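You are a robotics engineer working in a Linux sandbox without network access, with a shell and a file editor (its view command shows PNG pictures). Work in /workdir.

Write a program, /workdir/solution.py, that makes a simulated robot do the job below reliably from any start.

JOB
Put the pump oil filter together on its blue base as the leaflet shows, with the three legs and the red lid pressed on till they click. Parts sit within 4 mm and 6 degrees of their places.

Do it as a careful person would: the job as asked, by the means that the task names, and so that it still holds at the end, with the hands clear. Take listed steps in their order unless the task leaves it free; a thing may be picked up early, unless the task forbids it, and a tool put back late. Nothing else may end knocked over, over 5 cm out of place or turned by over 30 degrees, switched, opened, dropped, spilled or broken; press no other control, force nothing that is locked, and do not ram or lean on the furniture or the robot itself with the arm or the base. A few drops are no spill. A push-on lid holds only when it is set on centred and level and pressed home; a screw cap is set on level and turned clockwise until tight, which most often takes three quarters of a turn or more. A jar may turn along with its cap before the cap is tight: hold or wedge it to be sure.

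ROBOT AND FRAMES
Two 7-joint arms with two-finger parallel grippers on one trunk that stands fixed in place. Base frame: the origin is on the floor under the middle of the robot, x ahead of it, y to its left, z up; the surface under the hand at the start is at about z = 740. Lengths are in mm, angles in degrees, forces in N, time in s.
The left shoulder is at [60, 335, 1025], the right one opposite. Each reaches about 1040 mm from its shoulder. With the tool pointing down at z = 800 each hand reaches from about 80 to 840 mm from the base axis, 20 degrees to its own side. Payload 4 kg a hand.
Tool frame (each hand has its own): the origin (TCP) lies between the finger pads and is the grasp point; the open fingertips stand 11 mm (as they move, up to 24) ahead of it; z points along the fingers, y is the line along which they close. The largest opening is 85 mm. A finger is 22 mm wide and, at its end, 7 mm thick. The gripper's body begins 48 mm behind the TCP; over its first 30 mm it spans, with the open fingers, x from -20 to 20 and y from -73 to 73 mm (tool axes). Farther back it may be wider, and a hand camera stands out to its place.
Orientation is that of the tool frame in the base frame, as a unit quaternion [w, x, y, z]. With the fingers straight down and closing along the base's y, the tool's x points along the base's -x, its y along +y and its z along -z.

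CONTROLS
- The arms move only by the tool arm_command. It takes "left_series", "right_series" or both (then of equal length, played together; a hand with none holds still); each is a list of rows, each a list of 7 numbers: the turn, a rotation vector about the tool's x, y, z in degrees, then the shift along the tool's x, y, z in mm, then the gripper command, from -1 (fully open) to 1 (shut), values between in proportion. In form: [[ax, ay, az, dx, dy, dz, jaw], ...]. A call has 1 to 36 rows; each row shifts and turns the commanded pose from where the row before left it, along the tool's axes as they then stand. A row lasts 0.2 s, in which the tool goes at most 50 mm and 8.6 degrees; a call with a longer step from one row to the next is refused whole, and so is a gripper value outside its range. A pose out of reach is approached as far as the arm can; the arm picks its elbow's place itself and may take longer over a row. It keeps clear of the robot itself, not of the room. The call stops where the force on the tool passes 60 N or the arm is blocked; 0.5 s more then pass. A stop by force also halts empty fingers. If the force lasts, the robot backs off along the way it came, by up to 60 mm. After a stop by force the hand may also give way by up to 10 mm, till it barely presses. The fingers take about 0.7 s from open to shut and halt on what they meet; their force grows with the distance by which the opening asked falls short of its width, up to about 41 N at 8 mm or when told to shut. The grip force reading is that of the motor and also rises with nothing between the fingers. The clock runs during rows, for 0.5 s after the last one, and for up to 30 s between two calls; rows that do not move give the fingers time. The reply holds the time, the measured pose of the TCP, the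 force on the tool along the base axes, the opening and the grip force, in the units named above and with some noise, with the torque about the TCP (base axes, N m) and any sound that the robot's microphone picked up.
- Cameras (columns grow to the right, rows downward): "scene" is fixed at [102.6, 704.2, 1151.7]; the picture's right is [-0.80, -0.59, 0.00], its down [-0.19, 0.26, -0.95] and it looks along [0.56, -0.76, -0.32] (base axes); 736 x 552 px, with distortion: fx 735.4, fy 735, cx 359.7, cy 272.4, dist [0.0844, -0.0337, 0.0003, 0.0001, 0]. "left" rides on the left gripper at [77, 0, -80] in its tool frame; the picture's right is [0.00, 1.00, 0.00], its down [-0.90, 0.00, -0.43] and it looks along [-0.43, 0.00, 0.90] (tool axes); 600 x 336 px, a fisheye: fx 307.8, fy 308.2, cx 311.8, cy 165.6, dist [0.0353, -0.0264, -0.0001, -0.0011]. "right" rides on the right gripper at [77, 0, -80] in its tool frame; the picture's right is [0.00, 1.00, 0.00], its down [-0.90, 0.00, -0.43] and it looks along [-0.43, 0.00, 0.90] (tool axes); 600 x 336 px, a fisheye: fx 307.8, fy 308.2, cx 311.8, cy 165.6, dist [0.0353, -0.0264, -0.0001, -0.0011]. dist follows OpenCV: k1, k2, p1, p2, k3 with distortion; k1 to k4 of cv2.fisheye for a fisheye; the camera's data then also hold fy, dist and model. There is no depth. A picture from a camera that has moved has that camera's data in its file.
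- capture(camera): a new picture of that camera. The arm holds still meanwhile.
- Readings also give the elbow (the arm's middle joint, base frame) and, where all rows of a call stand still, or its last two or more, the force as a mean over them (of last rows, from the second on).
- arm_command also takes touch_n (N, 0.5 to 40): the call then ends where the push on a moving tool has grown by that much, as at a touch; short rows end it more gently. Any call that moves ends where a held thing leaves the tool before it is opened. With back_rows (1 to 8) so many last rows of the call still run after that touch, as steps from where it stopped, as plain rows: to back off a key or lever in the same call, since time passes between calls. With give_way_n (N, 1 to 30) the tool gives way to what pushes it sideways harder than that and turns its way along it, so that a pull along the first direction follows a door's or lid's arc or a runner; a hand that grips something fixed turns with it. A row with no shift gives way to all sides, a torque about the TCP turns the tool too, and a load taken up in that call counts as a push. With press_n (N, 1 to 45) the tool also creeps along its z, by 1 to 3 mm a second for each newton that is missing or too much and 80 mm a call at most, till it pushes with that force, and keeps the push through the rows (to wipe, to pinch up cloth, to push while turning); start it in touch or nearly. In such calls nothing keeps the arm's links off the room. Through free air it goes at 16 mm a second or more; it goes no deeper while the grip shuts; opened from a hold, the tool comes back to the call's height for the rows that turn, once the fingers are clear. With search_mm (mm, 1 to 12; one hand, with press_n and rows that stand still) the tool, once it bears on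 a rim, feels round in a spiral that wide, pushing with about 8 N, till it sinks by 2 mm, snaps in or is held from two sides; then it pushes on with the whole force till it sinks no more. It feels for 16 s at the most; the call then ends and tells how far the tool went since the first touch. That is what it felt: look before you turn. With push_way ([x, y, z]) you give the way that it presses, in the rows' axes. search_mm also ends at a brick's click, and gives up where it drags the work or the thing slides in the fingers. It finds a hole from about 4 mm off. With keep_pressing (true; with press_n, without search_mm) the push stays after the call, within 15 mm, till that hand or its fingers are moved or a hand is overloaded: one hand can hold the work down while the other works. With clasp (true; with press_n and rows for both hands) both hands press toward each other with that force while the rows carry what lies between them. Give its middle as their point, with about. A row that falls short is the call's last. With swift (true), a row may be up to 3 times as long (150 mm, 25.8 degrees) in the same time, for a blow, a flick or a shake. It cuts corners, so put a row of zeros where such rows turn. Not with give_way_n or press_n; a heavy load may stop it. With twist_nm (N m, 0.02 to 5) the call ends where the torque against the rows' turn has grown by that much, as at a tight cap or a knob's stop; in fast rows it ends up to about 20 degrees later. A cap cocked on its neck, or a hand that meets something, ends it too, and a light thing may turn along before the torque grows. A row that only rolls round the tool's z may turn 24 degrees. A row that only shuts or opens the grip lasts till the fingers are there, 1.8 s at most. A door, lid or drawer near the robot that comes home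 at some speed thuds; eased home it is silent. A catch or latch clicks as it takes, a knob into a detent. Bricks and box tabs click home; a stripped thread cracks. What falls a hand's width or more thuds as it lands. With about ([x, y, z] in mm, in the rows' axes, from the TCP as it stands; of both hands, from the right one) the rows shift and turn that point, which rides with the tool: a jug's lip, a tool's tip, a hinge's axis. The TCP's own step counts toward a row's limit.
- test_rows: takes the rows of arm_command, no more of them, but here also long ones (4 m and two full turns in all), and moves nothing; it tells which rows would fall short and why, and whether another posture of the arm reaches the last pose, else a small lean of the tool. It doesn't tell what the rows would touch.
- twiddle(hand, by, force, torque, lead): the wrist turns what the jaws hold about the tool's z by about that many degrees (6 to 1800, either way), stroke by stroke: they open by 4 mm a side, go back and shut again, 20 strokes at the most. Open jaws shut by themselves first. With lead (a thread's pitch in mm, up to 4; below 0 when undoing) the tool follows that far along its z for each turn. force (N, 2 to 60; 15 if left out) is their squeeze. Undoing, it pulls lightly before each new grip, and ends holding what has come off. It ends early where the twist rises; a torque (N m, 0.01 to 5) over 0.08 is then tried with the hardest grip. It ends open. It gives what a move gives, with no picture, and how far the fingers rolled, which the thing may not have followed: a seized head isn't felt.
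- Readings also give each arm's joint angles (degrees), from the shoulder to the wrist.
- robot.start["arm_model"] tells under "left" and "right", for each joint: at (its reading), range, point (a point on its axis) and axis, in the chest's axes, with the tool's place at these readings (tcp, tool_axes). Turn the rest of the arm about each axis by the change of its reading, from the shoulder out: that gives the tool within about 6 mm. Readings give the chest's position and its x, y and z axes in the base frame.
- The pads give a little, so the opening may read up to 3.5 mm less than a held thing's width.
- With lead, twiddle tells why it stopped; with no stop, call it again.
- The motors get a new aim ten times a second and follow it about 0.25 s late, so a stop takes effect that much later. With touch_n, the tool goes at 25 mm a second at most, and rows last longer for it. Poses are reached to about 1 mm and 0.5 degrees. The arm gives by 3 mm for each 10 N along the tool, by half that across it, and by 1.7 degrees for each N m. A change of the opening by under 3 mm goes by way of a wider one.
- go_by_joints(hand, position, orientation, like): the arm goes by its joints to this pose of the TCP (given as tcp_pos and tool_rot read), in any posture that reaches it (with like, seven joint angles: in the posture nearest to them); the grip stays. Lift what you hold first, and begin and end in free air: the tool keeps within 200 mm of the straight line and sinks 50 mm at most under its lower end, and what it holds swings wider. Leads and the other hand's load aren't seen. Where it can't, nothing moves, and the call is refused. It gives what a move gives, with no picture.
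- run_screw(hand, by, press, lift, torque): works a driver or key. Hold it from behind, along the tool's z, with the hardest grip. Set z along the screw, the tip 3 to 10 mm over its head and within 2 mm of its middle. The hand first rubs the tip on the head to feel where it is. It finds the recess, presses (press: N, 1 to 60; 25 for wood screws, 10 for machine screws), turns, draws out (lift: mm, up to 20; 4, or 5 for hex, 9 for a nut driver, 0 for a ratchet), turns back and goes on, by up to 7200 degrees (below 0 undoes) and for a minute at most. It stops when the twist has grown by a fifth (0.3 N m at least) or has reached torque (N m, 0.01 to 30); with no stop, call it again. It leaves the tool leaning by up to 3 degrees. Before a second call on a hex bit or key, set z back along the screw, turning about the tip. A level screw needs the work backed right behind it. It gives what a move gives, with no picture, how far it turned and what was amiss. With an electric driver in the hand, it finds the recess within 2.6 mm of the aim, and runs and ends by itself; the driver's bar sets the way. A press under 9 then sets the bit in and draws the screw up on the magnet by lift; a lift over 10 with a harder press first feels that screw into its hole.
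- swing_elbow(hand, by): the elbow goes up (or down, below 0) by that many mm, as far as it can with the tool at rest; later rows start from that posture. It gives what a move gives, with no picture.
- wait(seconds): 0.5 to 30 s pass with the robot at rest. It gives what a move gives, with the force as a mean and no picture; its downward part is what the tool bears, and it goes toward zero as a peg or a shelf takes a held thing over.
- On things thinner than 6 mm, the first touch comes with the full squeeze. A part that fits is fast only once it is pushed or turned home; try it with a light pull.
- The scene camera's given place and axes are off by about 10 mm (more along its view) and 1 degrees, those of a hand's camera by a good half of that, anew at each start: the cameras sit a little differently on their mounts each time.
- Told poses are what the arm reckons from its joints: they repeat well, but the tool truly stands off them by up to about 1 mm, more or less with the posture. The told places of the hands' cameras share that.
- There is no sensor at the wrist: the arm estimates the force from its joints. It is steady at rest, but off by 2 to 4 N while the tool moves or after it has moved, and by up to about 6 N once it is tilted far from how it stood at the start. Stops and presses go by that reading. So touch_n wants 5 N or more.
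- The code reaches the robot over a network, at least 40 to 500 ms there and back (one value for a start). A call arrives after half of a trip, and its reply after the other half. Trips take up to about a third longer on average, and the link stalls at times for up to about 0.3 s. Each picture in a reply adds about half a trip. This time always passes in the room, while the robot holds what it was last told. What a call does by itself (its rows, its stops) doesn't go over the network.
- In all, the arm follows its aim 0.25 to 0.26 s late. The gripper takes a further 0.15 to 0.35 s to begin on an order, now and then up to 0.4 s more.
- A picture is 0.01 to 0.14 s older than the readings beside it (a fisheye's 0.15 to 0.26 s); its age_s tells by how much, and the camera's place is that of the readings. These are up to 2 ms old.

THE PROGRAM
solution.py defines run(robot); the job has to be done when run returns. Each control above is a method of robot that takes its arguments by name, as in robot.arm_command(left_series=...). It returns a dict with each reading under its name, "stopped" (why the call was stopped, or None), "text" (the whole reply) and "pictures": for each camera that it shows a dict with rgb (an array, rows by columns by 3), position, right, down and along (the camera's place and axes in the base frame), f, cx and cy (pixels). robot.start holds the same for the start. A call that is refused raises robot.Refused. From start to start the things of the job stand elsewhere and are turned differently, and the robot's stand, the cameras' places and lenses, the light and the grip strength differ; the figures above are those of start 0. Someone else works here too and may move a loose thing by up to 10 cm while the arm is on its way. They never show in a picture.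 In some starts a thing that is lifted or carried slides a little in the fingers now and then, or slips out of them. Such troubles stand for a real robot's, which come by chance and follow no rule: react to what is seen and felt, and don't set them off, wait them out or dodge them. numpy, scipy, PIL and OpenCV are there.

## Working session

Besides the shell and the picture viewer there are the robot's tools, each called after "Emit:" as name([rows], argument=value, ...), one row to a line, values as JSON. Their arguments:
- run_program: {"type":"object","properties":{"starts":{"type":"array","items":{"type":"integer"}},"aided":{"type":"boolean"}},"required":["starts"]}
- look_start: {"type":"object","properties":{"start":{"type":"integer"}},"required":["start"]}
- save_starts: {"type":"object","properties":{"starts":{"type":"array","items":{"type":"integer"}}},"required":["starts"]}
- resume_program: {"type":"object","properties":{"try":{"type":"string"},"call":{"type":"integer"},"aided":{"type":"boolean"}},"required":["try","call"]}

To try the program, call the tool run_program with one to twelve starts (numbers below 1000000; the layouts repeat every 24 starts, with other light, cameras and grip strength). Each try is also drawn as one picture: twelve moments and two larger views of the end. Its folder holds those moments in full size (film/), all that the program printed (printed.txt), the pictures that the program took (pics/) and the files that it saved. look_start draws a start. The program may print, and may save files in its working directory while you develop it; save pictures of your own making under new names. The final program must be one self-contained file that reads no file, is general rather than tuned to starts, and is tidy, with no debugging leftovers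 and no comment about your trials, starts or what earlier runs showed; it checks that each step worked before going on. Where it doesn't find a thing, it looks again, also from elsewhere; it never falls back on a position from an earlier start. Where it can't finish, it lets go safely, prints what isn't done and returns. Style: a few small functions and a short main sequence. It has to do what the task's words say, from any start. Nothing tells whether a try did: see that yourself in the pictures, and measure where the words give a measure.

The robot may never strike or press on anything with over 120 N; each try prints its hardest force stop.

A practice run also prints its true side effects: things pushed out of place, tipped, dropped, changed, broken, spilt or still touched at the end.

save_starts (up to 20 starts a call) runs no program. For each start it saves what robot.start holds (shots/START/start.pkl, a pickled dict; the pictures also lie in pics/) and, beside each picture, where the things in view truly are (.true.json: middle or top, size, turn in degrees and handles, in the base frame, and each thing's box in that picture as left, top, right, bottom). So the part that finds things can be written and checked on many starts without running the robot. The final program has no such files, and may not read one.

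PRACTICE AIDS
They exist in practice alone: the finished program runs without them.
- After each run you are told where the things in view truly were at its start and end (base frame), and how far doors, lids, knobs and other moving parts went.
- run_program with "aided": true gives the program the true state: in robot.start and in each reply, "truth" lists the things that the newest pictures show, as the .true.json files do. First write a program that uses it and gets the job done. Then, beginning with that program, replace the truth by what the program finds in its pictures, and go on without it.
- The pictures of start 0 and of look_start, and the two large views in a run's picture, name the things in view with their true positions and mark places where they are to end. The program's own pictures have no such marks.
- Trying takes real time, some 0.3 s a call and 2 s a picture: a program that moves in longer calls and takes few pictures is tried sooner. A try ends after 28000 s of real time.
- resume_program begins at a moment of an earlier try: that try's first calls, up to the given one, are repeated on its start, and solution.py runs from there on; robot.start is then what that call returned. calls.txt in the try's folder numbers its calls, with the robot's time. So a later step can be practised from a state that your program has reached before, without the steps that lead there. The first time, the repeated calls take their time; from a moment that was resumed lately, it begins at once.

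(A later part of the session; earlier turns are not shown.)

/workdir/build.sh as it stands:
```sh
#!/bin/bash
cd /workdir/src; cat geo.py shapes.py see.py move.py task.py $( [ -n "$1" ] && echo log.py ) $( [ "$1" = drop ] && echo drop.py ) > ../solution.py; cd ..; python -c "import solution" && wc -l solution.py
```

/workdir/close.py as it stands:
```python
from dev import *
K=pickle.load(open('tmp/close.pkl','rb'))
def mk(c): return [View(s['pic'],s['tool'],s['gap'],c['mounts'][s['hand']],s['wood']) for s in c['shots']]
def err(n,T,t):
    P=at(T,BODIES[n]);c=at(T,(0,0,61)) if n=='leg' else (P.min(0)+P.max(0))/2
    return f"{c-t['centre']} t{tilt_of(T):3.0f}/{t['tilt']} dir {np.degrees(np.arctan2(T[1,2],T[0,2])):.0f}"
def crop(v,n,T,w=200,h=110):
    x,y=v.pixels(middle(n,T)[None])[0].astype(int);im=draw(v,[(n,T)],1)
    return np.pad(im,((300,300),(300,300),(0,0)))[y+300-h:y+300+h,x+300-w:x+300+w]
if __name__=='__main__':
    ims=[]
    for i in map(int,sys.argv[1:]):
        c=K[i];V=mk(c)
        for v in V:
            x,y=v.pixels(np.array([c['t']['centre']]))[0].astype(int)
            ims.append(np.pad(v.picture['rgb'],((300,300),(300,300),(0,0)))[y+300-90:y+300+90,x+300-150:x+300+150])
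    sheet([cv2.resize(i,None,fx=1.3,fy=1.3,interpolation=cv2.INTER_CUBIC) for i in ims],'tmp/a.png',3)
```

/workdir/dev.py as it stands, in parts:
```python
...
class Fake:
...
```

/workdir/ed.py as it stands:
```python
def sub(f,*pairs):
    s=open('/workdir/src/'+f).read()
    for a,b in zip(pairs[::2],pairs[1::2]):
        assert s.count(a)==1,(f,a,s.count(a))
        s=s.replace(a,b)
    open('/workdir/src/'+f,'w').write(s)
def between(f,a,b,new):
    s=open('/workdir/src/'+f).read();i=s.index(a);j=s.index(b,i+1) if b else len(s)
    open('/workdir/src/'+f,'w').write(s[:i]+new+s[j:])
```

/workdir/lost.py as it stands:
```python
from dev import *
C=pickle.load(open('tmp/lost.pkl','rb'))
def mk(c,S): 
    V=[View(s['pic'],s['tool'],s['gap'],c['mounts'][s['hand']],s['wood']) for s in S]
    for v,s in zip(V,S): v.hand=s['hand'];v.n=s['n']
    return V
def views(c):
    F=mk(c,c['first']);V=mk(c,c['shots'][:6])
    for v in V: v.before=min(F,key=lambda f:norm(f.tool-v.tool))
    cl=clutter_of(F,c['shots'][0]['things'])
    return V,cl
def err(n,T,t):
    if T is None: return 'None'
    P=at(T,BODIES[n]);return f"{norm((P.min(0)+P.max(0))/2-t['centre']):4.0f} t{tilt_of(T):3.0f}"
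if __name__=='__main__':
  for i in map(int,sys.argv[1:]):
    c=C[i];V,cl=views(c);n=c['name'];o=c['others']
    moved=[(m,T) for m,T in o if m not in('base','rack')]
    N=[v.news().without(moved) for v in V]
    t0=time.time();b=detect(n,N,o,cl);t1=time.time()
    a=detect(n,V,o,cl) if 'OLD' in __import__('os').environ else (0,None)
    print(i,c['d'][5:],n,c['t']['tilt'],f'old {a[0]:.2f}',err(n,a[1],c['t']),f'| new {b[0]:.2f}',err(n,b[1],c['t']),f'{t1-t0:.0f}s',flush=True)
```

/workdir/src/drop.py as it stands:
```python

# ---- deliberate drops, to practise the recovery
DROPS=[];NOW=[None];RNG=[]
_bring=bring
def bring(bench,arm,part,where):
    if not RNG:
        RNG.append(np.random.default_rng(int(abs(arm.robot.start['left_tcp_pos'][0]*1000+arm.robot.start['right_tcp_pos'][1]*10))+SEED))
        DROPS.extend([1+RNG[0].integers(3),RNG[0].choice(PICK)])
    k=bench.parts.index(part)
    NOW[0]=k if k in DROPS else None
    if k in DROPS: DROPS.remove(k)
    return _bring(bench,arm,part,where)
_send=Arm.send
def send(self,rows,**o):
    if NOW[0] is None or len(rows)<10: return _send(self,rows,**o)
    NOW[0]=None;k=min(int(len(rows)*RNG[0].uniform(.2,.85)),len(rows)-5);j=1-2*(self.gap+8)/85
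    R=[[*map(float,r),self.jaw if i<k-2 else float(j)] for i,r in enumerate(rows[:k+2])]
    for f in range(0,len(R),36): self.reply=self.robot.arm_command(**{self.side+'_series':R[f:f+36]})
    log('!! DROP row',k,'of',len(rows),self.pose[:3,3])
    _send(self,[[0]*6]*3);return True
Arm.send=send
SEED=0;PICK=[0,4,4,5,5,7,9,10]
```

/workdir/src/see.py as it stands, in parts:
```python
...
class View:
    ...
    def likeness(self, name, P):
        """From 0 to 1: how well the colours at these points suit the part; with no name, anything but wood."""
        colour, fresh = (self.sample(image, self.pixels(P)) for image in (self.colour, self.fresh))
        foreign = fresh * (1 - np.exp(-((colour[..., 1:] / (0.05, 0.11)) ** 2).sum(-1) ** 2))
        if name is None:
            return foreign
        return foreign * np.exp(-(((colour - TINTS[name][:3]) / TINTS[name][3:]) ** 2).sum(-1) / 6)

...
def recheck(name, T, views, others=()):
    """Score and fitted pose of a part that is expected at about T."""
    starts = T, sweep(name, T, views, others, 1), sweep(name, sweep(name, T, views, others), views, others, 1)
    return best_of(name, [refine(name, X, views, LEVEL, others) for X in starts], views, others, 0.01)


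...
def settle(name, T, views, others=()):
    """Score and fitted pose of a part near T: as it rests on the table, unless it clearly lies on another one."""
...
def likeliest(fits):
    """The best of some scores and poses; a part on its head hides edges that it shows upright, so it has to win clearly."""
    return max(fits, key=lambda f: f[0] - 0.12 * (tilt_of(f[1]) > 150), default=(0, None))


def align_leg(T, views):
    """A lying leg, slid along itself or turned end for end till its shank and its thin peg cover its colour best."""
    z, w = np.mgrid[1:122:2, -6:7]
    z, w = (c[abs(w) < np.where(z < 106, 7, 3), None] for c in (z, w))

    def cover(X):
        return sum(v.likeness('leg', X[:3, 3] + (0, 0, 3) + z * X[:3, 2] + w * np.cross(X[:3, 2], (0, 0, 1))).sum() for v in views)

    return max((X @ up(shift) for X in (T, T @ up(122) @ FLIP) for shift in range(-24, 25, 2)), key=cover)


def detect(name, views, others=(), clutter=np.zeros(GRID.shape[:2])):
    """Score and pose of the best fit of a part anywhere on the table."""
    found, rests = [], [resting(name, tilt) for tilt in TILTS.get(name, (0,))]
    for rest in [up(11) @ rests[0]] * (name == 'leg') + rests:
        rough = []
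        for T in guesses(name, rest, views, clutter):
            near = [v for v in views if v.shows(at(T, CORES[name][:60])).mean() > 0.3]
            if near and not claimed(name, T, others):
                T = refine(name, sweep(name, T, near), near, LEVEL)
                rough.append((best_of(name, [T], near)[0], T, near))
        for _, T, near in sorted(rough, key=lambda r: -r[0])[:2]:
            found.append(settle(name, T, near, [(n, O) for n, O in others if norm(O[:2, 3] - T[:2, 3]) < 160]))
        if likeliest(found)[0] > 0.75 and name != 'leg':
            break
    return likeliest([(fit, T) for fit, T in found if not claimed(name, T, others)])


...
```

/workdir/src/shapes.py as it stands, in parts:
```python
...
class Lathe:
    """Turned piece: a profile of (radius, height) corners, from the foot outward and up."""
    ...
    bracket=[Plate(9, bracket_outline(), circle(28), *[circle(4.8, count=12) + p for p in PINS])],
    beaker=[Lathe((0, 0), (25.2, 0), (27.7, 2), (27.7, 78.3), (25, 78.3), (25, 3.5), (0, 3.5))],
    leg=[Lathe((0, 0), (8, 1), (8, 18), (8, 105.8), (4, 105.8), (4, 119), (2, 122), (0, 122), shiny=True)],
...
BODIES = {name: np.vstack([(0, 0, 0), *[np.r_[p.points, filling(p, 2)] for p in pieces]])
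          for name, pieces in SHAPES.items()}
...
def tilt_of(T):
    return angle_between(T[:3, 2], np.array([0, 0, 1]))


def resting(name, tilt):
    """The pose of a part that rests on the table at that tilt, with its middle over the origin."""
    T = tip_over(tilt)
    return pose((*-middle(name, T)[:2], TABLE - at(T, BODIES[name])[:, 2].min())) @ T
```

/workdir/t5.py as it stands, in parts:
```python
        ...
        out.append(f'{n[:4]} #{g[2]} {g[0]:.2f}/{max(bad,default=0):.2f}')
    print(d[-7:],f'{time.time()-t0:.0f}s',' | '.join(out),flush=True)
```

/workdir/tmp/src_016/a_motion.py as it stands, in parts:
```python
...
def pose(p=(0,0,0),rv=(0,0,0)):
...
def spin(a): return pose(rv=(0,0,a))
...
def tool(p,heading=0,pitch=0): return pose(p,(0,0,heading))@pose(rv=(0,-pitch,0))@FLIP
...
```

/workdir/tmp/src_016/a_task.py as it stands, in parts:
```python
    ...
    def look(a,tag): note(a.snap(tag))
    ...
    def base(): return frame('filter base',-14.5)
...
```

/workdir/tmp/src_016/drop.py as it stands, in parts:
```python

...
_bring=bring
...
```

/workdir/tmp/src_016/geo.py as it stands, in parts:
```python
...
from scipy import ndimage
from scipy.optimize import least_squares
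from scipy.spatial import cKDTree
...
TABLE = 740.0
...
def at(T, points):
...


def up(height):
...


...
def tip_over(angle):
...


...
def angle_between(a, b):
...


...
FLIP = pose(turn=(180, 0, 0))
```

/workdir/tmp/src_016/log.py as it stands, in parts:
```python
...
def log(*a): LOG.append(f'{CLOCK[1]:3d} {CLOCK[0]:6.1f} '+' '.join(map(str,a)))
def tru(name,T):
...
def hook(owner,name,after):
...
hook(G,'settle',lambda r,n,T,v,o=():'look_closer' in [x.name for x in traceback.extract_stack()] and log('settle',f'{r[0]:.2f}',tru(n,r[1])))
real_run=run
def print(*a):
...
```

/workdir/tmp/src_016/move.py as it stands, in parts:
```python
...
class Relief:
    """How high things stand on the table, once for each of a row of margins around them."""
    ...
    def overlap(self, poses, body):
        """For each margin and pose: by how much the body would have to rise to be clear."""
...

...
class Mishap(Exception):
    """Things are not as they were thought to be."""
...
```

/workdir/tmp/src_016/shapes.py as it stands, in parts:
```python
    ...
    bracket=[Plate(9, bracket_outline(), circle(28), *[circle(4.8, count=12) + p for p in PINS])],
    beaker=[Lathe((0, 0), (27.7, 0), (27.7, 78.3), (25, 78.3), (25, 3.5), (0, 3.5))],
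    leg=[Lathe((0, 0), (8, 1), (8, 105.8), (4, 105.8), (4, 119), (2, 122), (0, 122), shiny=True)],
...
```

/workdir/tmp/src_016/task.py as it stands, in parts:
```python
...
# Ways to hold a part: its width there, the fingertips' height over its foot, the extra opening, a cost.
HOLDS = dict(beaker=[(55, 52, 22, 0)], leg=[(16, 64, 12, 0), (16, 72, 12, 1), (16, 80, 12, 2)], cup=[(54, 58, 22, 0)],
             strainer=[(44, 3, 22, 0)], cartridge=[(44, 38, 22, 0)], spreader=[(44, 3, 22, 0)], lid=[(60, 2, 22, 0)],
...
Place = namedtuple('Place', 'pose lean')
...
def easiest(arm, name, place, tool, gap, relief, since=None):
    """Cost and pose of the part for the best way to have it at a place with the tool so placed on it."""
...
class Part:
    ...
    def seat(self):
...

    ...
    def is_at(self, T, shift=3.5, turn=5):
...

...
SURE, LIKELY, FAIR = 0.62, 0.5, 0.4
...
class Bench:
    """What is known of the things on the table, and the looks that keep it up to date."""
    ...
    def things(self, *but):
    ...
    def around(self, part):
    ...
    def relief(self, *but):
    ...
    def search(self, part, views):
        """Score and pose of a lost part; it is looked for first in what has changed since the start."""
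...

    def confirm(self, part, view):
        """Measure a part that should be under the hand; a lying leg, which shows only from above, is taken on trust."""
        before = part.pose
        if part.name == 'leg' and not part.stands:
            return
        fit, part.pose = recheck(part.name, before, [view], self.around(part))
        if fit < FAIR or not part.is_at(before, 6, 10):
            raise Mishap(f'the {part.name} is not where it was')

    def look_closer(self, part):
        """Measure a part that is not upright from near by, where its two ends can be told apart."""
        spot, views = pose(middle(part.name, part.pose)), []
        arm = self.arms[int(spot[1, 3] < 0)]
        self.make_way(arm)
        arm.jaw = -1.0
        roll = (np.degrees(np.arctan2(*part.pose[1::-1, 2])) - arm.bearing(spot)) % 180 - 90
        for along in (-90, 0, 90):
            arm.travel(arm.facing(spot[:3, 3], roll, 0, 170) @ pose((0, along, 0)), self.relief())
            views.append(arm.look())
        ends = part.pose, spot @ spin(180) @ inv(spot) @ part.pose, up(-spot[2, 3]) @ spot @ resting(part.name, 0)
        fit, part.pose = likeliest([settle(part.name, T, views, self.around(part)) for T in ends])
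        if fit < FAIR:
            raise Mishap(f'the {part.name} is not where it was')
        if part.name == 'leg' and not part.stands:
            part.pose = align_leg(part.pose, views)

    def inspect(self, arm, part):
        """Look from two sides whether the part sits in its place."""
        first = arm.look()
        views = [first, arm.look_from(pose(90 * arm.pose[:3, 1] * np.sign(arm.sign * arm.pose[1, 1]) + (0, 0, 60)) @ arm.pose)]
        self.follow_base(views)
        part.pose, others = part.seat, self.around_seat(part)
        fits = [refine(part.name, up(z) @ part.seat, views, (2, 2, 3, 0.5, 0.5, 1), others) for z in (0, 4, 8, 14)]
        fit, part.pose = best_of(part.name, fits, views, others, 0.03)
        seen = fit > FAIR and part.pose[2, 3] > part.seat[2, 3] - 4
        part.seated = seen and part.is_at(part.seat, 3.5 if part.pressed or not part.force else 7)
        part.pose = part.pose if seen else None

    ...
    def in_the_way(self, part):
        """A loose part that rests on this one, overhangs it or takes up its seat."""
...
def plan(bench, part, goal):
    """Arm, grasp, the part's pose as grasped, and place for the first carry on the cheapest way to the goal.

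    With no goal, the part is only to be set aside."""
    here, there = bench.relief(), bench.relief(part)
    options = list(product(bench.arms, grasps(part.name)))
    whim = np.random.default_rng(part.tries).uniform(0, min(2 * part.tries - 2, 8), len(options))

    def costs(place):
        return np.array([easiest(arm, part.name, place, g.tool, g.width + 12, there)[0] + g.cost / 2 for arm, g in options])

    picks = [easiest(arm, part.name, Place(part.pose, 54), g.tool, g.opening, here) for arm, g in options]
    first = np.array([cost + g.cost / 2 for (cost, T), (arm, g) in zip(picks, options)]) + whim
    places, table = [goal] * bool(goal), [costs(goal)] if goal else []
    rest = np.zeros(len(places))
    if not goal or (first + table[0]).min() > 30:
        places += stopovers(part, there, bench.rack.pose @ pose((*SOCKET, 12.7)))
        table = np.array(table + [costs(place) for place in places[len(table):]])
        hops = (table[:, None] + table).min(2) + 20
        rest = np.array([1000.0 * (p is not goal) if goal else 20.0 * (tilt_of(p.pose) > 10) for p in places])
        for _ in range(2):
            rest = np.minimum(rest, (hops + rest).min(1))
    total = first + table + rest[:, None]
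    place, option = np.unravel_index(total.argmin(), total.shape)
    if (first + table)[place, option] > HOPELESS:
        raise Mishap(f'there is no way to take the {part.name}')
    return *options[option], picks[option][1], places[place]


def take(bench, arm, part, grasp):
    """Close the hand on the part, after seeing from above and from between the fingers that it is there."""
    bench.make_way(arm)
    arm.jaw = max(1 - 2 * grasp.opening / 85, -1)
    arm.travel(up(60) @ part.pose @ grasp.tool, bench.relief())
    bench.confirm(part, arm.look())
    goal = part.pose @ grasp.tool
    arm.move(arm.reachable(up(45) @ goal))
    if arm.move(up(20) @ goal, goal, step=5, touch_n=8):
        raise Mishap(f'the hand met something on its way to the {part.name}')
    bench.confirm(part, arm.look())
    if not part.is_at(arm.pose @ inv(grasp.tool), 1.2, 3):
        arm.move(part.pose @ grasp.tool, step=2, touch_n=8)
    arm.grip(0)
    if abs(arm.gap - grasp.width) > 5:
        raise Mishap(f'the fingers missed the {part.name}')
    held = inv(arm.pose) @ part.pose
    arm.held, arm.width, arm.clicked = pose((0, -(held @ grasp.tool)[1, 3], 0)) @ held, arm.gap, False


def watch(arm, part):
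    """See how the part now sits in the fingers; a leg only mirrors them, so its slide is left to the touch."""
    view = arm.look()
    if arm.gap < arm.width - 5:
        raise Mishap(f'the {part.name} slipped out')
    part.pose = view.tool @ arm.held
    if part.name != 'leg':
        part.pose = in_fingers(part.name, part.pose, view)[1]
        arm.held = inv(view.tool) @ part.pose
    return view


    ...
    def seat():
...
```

View /workdir/tmp/a.png

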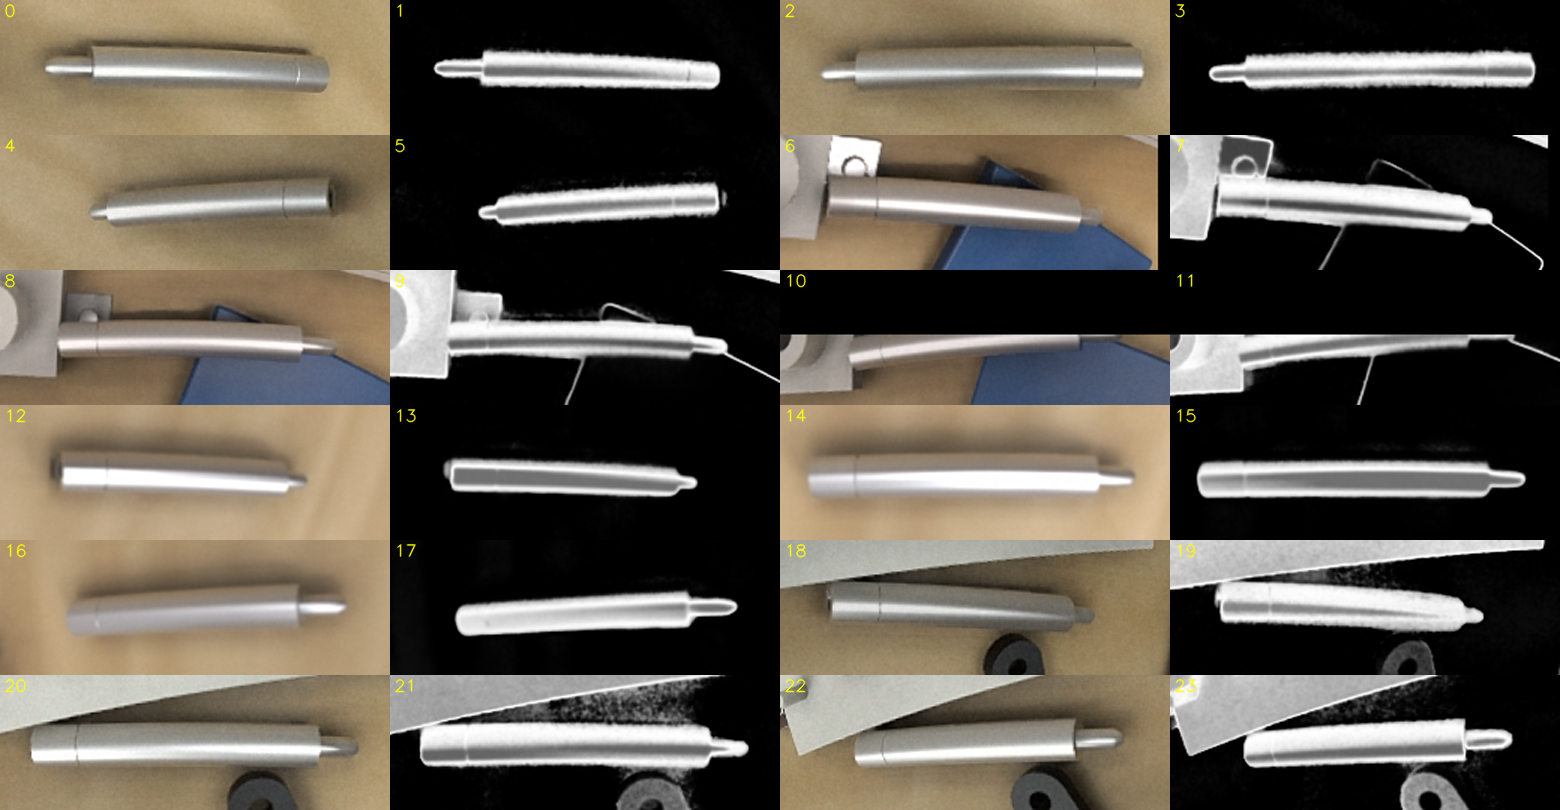

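```bash
cd /workdir && cp tmp/src_016/see.py tmp/src_016/shapes.py src/ && cat > e.py <<'EOF'
from ed import *
sub('shapes.py','beaker=[Lathe((0, 0), (27.7, 0), (27.7, 78.3)','beaker=[Lathe((0, 0), (25.2, 0), (27.7, 2), (27.7, 78.3)')
between('see.py','def align_leg','def detect','''def fit_leg(T, views):
    """Score and pose of a fallen leg near T, either way round, where its colour stands out best from what is beside it."""
    z = np.arange(1.5, 122, 3)[:, None, None]
    across = (np.where(z < 106, 8, 4) + np.array([-3, -1.5, 1.5, 3])[:, None]) * (-1, 1)
    random, fits = np.random.default_rng(0), []
    for X in (T, T @ up(122) @ FLIP):
        ends = at(X, [(0, 0, 0), (0, 0, 122)]) + random.normal(size=(400, 2, 3)) * 4 + random.normal(size=(400, 1, 1)) * 10 * X[:3, 2]
        for _ in range(10):
            ends[..., 2] = np.maximum(ends[..., 2], TABLE + 8)
            way = (ends[:, 1] - ends[:, 0]) / norm(ends[:, 1] - ends[:, 0], axis=1, keepdims=True)
            side = np.cross(way, (0, 0, 1)) / norm(way[:, :2], axis=1, keepdims=True)
            P = ends.mean(1) + (z[..., None, None] - 61) * way + across[..., None, None] * side
            merit = np.mean([v.likeness('leg', P).mean((0, 2)).T @ (1, 1, -1, -1) for v in views], axis=0) / 2
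            best = np.argsort(-merit)[:40]
            centre, axis = ends[best].mean((0, 1)), way[best].mean(0)
            elite = (ends.mean(1)[:, None] + way[:, None] * [[-61], [61]])[best]
            ends = elite[np.arange(400) % 40] + 0.6 * (random.choice(elite, 400) - random.choice(elite, 400))
        turn = np.cross((0, 0, 1), axis)
        fits.append((merit.max(), pose(centre, turn / norm(turn) * angle_between(axis, np.array([0, 0, 1]))) @ up(-61)))
    return max(fits, key=lambda f: f[0]) if 0 else fits


''')
EOF
python e.py;export OMP_NUM_THREADS=1; cat > t23.py <<'EOF'
from close import *
ims=[]
for i in map(int,sys.argv[1:]):
    c=K[i];V=mk(c);n=c['name'];T=c['T']
    t0=time.time();print(i,n,'start',err(n,T,c['t']))
    for f,X in fit_leg(T,V): print(f'    {f:.3f}',err(n,X,c['t']))
EOF
time python t23.py 2 3 4 5 6 7 8 9 13
```

```text
2 leg start [-1.03  4.83  0.  ] t 90/90 dir 80
    0.659 [ 2.66 14.    2.56] t 89/90 dir 80
    0.768 [ 0.24 -0.59  2.68] t 88/90 dir -99
3 leg start [ 3.77 -3.34  0.  ] t 90/90 dir 120
    0.704 [-0.31 -0.58  0.1 ] t 90/90 dir 120
    0.637 [  6.52 -12.27   0.01] t 90/90 dir -60
4 leg start [-1.15  0.76  0.  ] t 90/90 dir -84
    0.672 [0.18 0.61 1.95] t 90/90 dir -85
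    0.555 [-1.35 16.18  0.34] t 90/90 dir 93
5 leg start [-2.41  0.94  0.  ] t 90/90 dir 105
    0.651 [-6.35 13.73  0.01] t 90/90 dir 106
    0.742 [-1.91 -0.33  0.86] t 89/90 dir -74
6 leg start [-1.63  1.74  3.81] t 88/90 dir -71
    0.768 [-2.37  0.78  0.73] t 89/90 dir -71
    0.678 [-7.25 14.19  0.09] t 90/90 dir 109
7 leg start [ 0.   -0.93  2.55] t 97/95 dir 100
    0.755 [-2.06 -1.3  -3.05] t 91/95 dir 99
    0.674 [  1.64 -16.5    1.59] t 85/95 dir -80
8 leg start [ 0.51  1.48 -0.  ] t 90/90 dir -169
    0.733 [-0.45  1.73  0.04] t 90/90 dir -169
    0.674 [14.77  4.71  0.  ] t 90/90 dir 11
9 leg start [ -0.12   0.68 -10.  ] t 90/82 dir -84
    0.655 [ 0.43 -0.13  2.47] t 82/82 dir -84
    0.579 [-1.08 17.05  1.54] t 99/82 dir 97
13 leg start [-0.72 -0.37  0.  ] t 90/90 dir 60
    0.694 [-1.46  2.13  0.  ] t 90/90 dir 60
    0.634 [ -9.07 -10.83   0.01] t 90/90 dir -120
real	0m11.043s
user	0m11.264s
sys	0m0.352s
```

```bash
cd /workdir && cat > e.py <<'EOF'
from ed import *
sub('geo.py','import least_squares','import differential_evolution, least_squares')
between('see.py','def fit_leg','def detect','''def fit_leg(T, views):
    """Score and pose of a fallen leg near T, either way round, where its colour stands out best from what is beside it."""
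    z, out, side = np.meshgrid(np.arange(1.5, 122, 3), (-3, -1.5, 1.5, 3), (-1, 1))
    points = np.c_[np.zeros(z.size), ((np.where(z < 106, 8, 4) + out) * side).ravel(), z.ravel()]

    def placed(across, along, height, swing, slope):
        level = pose((*at(X, (0, 0, 61))[:2], TABLE + 8), (0, 0, np.degrees(np.arctan2(X[1, 2], X[0, 2]))))
        return level @ pose((along, across, height + 61 * abs(np.sin(np.radians(slope)))), (0, 0, swing)) @ tip_over(90 + slope) @ up(-61)

    def misfit(x):
        P = at(placed(*x), points)
        return np.mean([v.likeness('leg', P) * np.sign(out.ravel()) for v in views]) * 2 + 0.005 * x[2] + 0.002 * abs(x[4])

    fits = []
    for X in (T, T @ up(122) @ FLIP):
        bounds = (-8, 8), (-28, 28), (0, 20), (-8, 8), np.add(tilt_of(X) - 90, (-14, 14))
        best = differential_evolution(misfit, bounds, maxiter=35, popsize=10, tol=0, seed=0, polish=False)
        fits.append((-best.fun, placed(*best.x)))
    return max(fits, key=lambda f: f[0]) if 0 else fits


''')
EOF
python e.py;export OMP_NUM_THREADS=1; time python t23.py 2 3 4 5 6 7 8 9 13
```

```text
2 leg start [-1.03  4.83  0.  ] t 90/90 dir 80
    0.653 [ 2.13 14.26  0.69] t 91/90 dir 80
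    0.763 [-0.63 -1.9   0.21] t 90/90 dir -100
3 leg start [ 3.77 -3.34  0.  ] t 90/90 dir 120
    0.703 [-0.31 -0.57  0.07] t 90/90 dir 120
    0.636 [  6.48 -12.17   0.06] t 90/90 dir -59
4 leg start [-1.15  0.76  0.  ] t 90/90 dir -84
    0.667 [0.21 0.25 1.  ] t 91/90 dir -85
    0.554 [-1.35 16.38  0.02] t 90/90 dir 93
5 leg start [-2.41  0.94  0.  ] t 90/90 dir 105
    0.650 [-6.31 13.72  0.1 ] t 90/90 dir 106
    0.740 [-2.02 -0.39  0.35] t 90/90 dir -74
6 leg start [-1.63  1.74  3.81] t 88/90 dir -71
    0.766 [-2.36  0.47  0.22] t 90/90 dir -71
    0.678 [-7.26 14.2   0.04] t 90/90 dir 108
7 leg start [ 0.   -0.93  2.55] t 97/95 dir 100
    0.754 [-2.31 -1.32 -3.85] t 90/95 dir 99
    0.667 [  0.2  -15.45  -2.68] t 89/95 dir -81
8 leg start [ 0.51  1.48 -0.  ] t 90/90 dir -169
    0.732 [0.77 1.98 0.03] t 90/90 dir -169
    0.674 [14.85  4.69  0.02] t 90/90 dir 11
9 leg start [ -0.12   0.68 -10.  ] t 90/82 dir -84
    0.622 [ 0.4  -0.03  2.44] t 81/82 dir -84
    0.557 [-1.16 17.11  0.99] t100/82 dir 97
13 leg start [-0.72 -0.37  0.  ] t 90/90 dir 60
    0.692 [-1.55  1.81  0.07] t 90/90 dir 60
    0.632 [ -9.1  -10.98   0.06] t 90/90 dir -120
real	0m14.215s
user	0m14.095s
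sys	0m0.108s
```

```bash
cd /workdir && cat > e.py <<'EOF'
from ed import *
between('see.py','def fit_leg','def detect','''def fit_leg(T, views, relief):
    """Score and pose of a fallen leg near T, either way round, where its colour stands out best from what is beside it."""
    z, out, side = (a.ravel() for a in np.meshgrid(np.arange(-60, 61, 3), (-3, -1.5, 1.5, 3), (-1, 1)))
    radius = np.where(z < 45, 8, 4)
    flanks, underside = np.c_[0 * z, (radius + out) * side, z], np.c_[radius, 0 * z, z]

    def placed(start, across, along, swing, slope):
        X = start @ pose((along, across, 0), (0, 0, swing)) @ tip_over(slope)
        return up(relief.overlap(X[None], underside)[0, 0]) @ X

    def misfit(x, start):
        X = placed(start, *x)
        return 2 * np.mean([v.likeness('leg', at(X, flanks)) * np.sign(out) for v in views]) + 0.005 * (X[2, 3] - TABLE - 8)

    fits = []
    for way in (T[:3, 2], -T[:3, 2]):
        start = pose(at(T, (0, 0, 61)), (0, 0, np.degrees(np.arctan2(way[1], way[0]))))
        bounds = (-8, 8), (-28, 28), (-8, 8), np.degrees(np.arccos(way[2])) + np.array([-14, 14])
        best = differential_evolution(misfit, bounds, (start,), maxiter=35, popsize=12, tol=0, seed=0, polish=False)
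        fits.append((-best.fun, placed(start, *best.x) @ up(-61)))
    return max(fits, key=lambda f: f[0]) if 0 else fits


''')
EOF
python e.py;export OMP_NUM_THREADS=1; sed -i "s/fit_leg(T,V)/fit_leg(T,V,Relief(c['others']))/" t23.py; time python t23.py 2 3 4 5 6 7 8 9 13
```

```text
2 leg start [-1.03  4.83  0.  ] t 90/90 dir 80
    0.655 [ 2.19 15.28  0.01] t 90/90 dir 80
    0.765 [-0.86 -2.39  0.  ] t 90/90 dir -100
3 leg start [ 3.77 -3.34  0.  ] t 90/90 dir 120
    0.704 [-0.67 -0.06  0.  ] t 90/90 dir 120
    0.637 [  6.75 -12.72   0.  ] t 90/90 dir -60
4 leg start [-1.15  0.76  0.  ] t 90/90 dir -84
    0.665 [ 0.17 -0.05  0.5 ] t 90/90 dir -85
    0.555 [-1.4  16.74  0.01] t 90/90 dir 93
5 leg start [-2.41  0.94  0.  ] t 90/90 dir 105
    0.651 [-6.5  14.23  0.  ] t 90/90 dir 106
    0.741 [-1.91 -1.08  0.  ] t 90/90 dir -74
6 leg start [-1.63  1.74  3.81] t 88/90 dir -71
    0.767 [-2.37  0.17  0.01] t 90/90 dir -71
    0.679 [-7.43 14.62  0.  ] t 90/90 dir 109
7 leg start [ 0.   -0.93  2.55] t 97/95 dir 100
    0.733 [-1.53  1.32 -0.05] t 95/95 dir 100
    0.646 [  1.72 -16.92   1.65] t 85/95 dir -80
8 leg start [ 0.51  1.48 -0.  ] t 90/90 dir -169
    0.733 [-0.99  1.63  0.  ] t 90/90 dir -169
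    0.674 [15.25  4.8   0.01] t 90/90 dir 11
9 leg start [ -0.12   0.68 -10.  ] t 90/82 dir -84
    0.578 [ 0.57 -0.64  2.53] t 78/82 dir -83
    0.516 [-1.18 17.79  1.72] t 95/82 dir 96
13 leg start [-0.72 -0.37  0.  ] t 90/90 dir 60
    0.694 [-1.14  2.68  0.  ] t 90/90 dir 60
    0.634 [ -9.35 -11.33   0.  ] t 90/90 dir -120
real	0m16.383s
user	0m16.200s
sys	0m0.168s
```

```bash
cd /workdir && cat > e.py <<'EOF'
from ed import *
sub('see.py',' if 0 else fits','')
between('task.py','HOLDS = dict(','Grasp =','''HOLDS = dict(beaker=[(55, 52, 22, 0)], cup=[(54, 58, 22, 0)], lid=[(60, 2, 22, 0)], bracket=[(27, 1.5, 20, 0)],
             strainer=[(44, 3, 22, 0)], cartridge=[(44, 38, 22, 0)], spreader=[(44, 3, 22, 0)],
             leg=[(16, height, room, abs(height - 64) / 8 + 12 - room) for height in (0, 16, 32, 48, 64, 72, 80) for room in (12, 6)],
             funnel=[(56, 40, 22, 0), (10, 1, 24, 0)])
''')
between('task.py','    def confirm(self','    def look_closer','''    def confirm(self, part, view):
        """Measure a part that should be under the hand, and tell whether it is; a lying leg hardly shows from there."""
        if part.name == 'leg' and not part.stands:
            return True
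        fit, T = recheck(part.name, part.pose, [view], self.around(part))
        there = fit > FAIR and part.is_at(T, 6, 10)
        part.pose = T if there else part.pose
        return there

''')
between('task.py','        ends = part.pose, spot','    def inspect','''        fit, T = fit_leg(part.pose, views, Relief(self.things(part))) if part.name == 'leg' else (0, None)
        if fit < FAIR:
            halfway = part.pose @ up(BODIES[part.name][:, 2].max() / 2)
            ways = (part.pose, spot @ spin(180) @ inv(spot) @ part.pose, halfway @ FLIP @ inv(halfway) @ part.pose,
                    up(-spot[2, 3]) @ spot @ resting(part.name, 0))
            fit, T = likeliest([settle(part.name, T, views, self.around(part)) for T in ways])
        if fit < FAIR:
            raise Mishap(f'the {part.name} is not where it was')
        part.pose = T

''')
sub('task.py','''    bench.confirm(part, arm.look())
    goal = part.pose''','''    if not bench.confirm(part, arm.look()):
        raise Mishap(f'the {part.name} is not where it was')
    goal = part.pose''','''    bench.confirm(part, arm.look())
    if not part.is_at''','''    if not bench.confirm(part, arm.look()) and part.stands:
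        raise Mishap(f'the {part.name} is not between the fingers')
    if not part.is_at''','arm.gap < arm.width - 5','arm.gap < 0.9 * arm.width',
'> HOPELESS:','> HOPELESS * part.tries:')
EOF
python e.py;export OMP_NUM_THREADS=1; cat > t20.py <<'EOF'
from lost import *
import close
def bench_of(c,T):
    b=Bench(Fake());V,b.clutter=views(c);o=list(c['others'])
    b.base.pose=o.pop(0)[1];b.rack.pose=o.pop(0)[1];part=None
    for p in b.parts:
        m=[i for i,t in enumerate(o) if t[0]==p.name]
        if p.host.pose is not None and m:
            i=min(m,key=lambda i:norm(o[i][1][:3,3]-p.seat[:3,3]))
            if norm(o[i][1][:3,3]-p.seat[:3,3])<6: p.pose=o.pop(i)[1];p.seated=True;continue
        if part is None and p.name==c['name']: part=p;p.pose=T
        elif m: p.pose=o.pop(m[0])[1]
    return b,part,V
if __name__=='__main__':
  for i in map(int,sys.argv[1:]):
    c=C[i];b,part,V=bench_of(c,None)
    fit,part.pose=b.search(part,V);part.tries=1
    k=[k for k in close.K if k['d']==c['d'] and norm(np.subtract(k['t']['centre'],c['t']['centre']))<3]
    if part.name=='leg' and not part.stands: fit,part.pose=fit_leg(part.pose,close.mk(k[0]) if k else V,Relief(b.things(part)))
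    HOPELESS=1e9;import dev;dev.HOPELESS=1e9
    t0=time.time();arm,g,T,pl=plan(b,part,Place(part.seat,34))
    cost=easiest(arm,part.name,Place(part.pose,54),g.tool,g.opening,b.relief())[0]
    print(i,c['name'],len(k),f'{fit:.2f}',err(c['name'],part.pose,c['t']),arm.side,g.tool[:3,3],g.opening,f'pick cost {cost:.0f} lean {180-tilt_of(T@g.tool):.0f}','to',pl.pose[:3,3],f'{time.time()-t0:.0f}s',b.in_the_way(part) and b.in_the_way(part).name,flush=True)
EOF
python t20.py 2 6 7 23 25 26 27 28 29 33 34 39 41
```

```text
2 leg 0 0.54    3 t 88 right [-18.     0.    75.62] 28 pick cost 4 lean 0 to [ 492.73 -150.83  748.  ] 13s cartridge
6 leg 0 0.41    4 t 98 left [-22.27   0.    65.2 ] 28 pick cost 4 lean 14 to [392.78 228.8  748.  ] 12s None
7 leg 0 0.39    4 t 93 left [-23.88   0.    40.43] 28 pick cost 5 lean 3 to [392.78 230.8  748.  ] 12s None
23 leg 1 0.76    2 t 90 left [-24.     0.    91.83] 28 pick cost 13 lean 15 to [387.51 249.97 748.  ] 12s None
25 leg 1 0.67    1 t 89 left [24.    0.   11.83] 22 pick cost 201 lean 30 to [439.27 -29.17 748.  ] 14s None
26 leg 1 0.74    4 t 90 right [17.85  0.   40.24] 28 pick cost 8 lean 42 to [ 591.99 -328.03  740.  ] 13s None
27 leg 1 0.77    5 t 90 right [17.85  0.   40.24] 28 pick cost 9 lean 42 to [ 593.99 -328.03  740.  ] 12s None
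28 leg 1 0.73    2 t 95 left [-13.39   0.    68.23] 28 pick cost 9 lean 47 to [599.99 195.97 740.  ] 11s None
29 leg 1 0.73    3 t 90 right [17.85  0.   72.24] 28 pick cost 9 lean 42 to [ 593.99 -328.03  740.  ] 11s None
33 leg 1 0.58    1 t 78 left [-17.92   0.    41.06] 28 pick cost 9 lean 18 to [484.73 277.17 748.  ] 11s None
34 leg 0 0.28    2 t 96 left [-23.88   0.     8.43] 28 pick cost 17 lean 15 to [484.73 277.17 748.  ] 13s None
39 leg 0 0.11    3 t 93 right [13.39  0.   84.23] 28 pick cost 8 lean 45 to [ 425.99 -188.03  740.  ] 12s None
41 leg 0 0.51    2 t 89 left [-17.92   0.    73.06] 28 pick cost 4 lean 7 to [423.51 223.97 748.  ] 11s None
```

```bash
cd /workdir && sed -i 's/^SEED=0/SEED=1/' src/drop.py && python - <<'EOF'
s=open('src/log.py').read()
s=s.replace("real_run=run","hook(G,'fit_leg',lambda r,T,v,o:log('fit_leg',f'{r[0]:.2f}',tru('leg',r[1])))\nreal_run=run")
open('src/log.py','w').write(s)
EOF
./build.sh drop
```

```text
1245 solution.py
```

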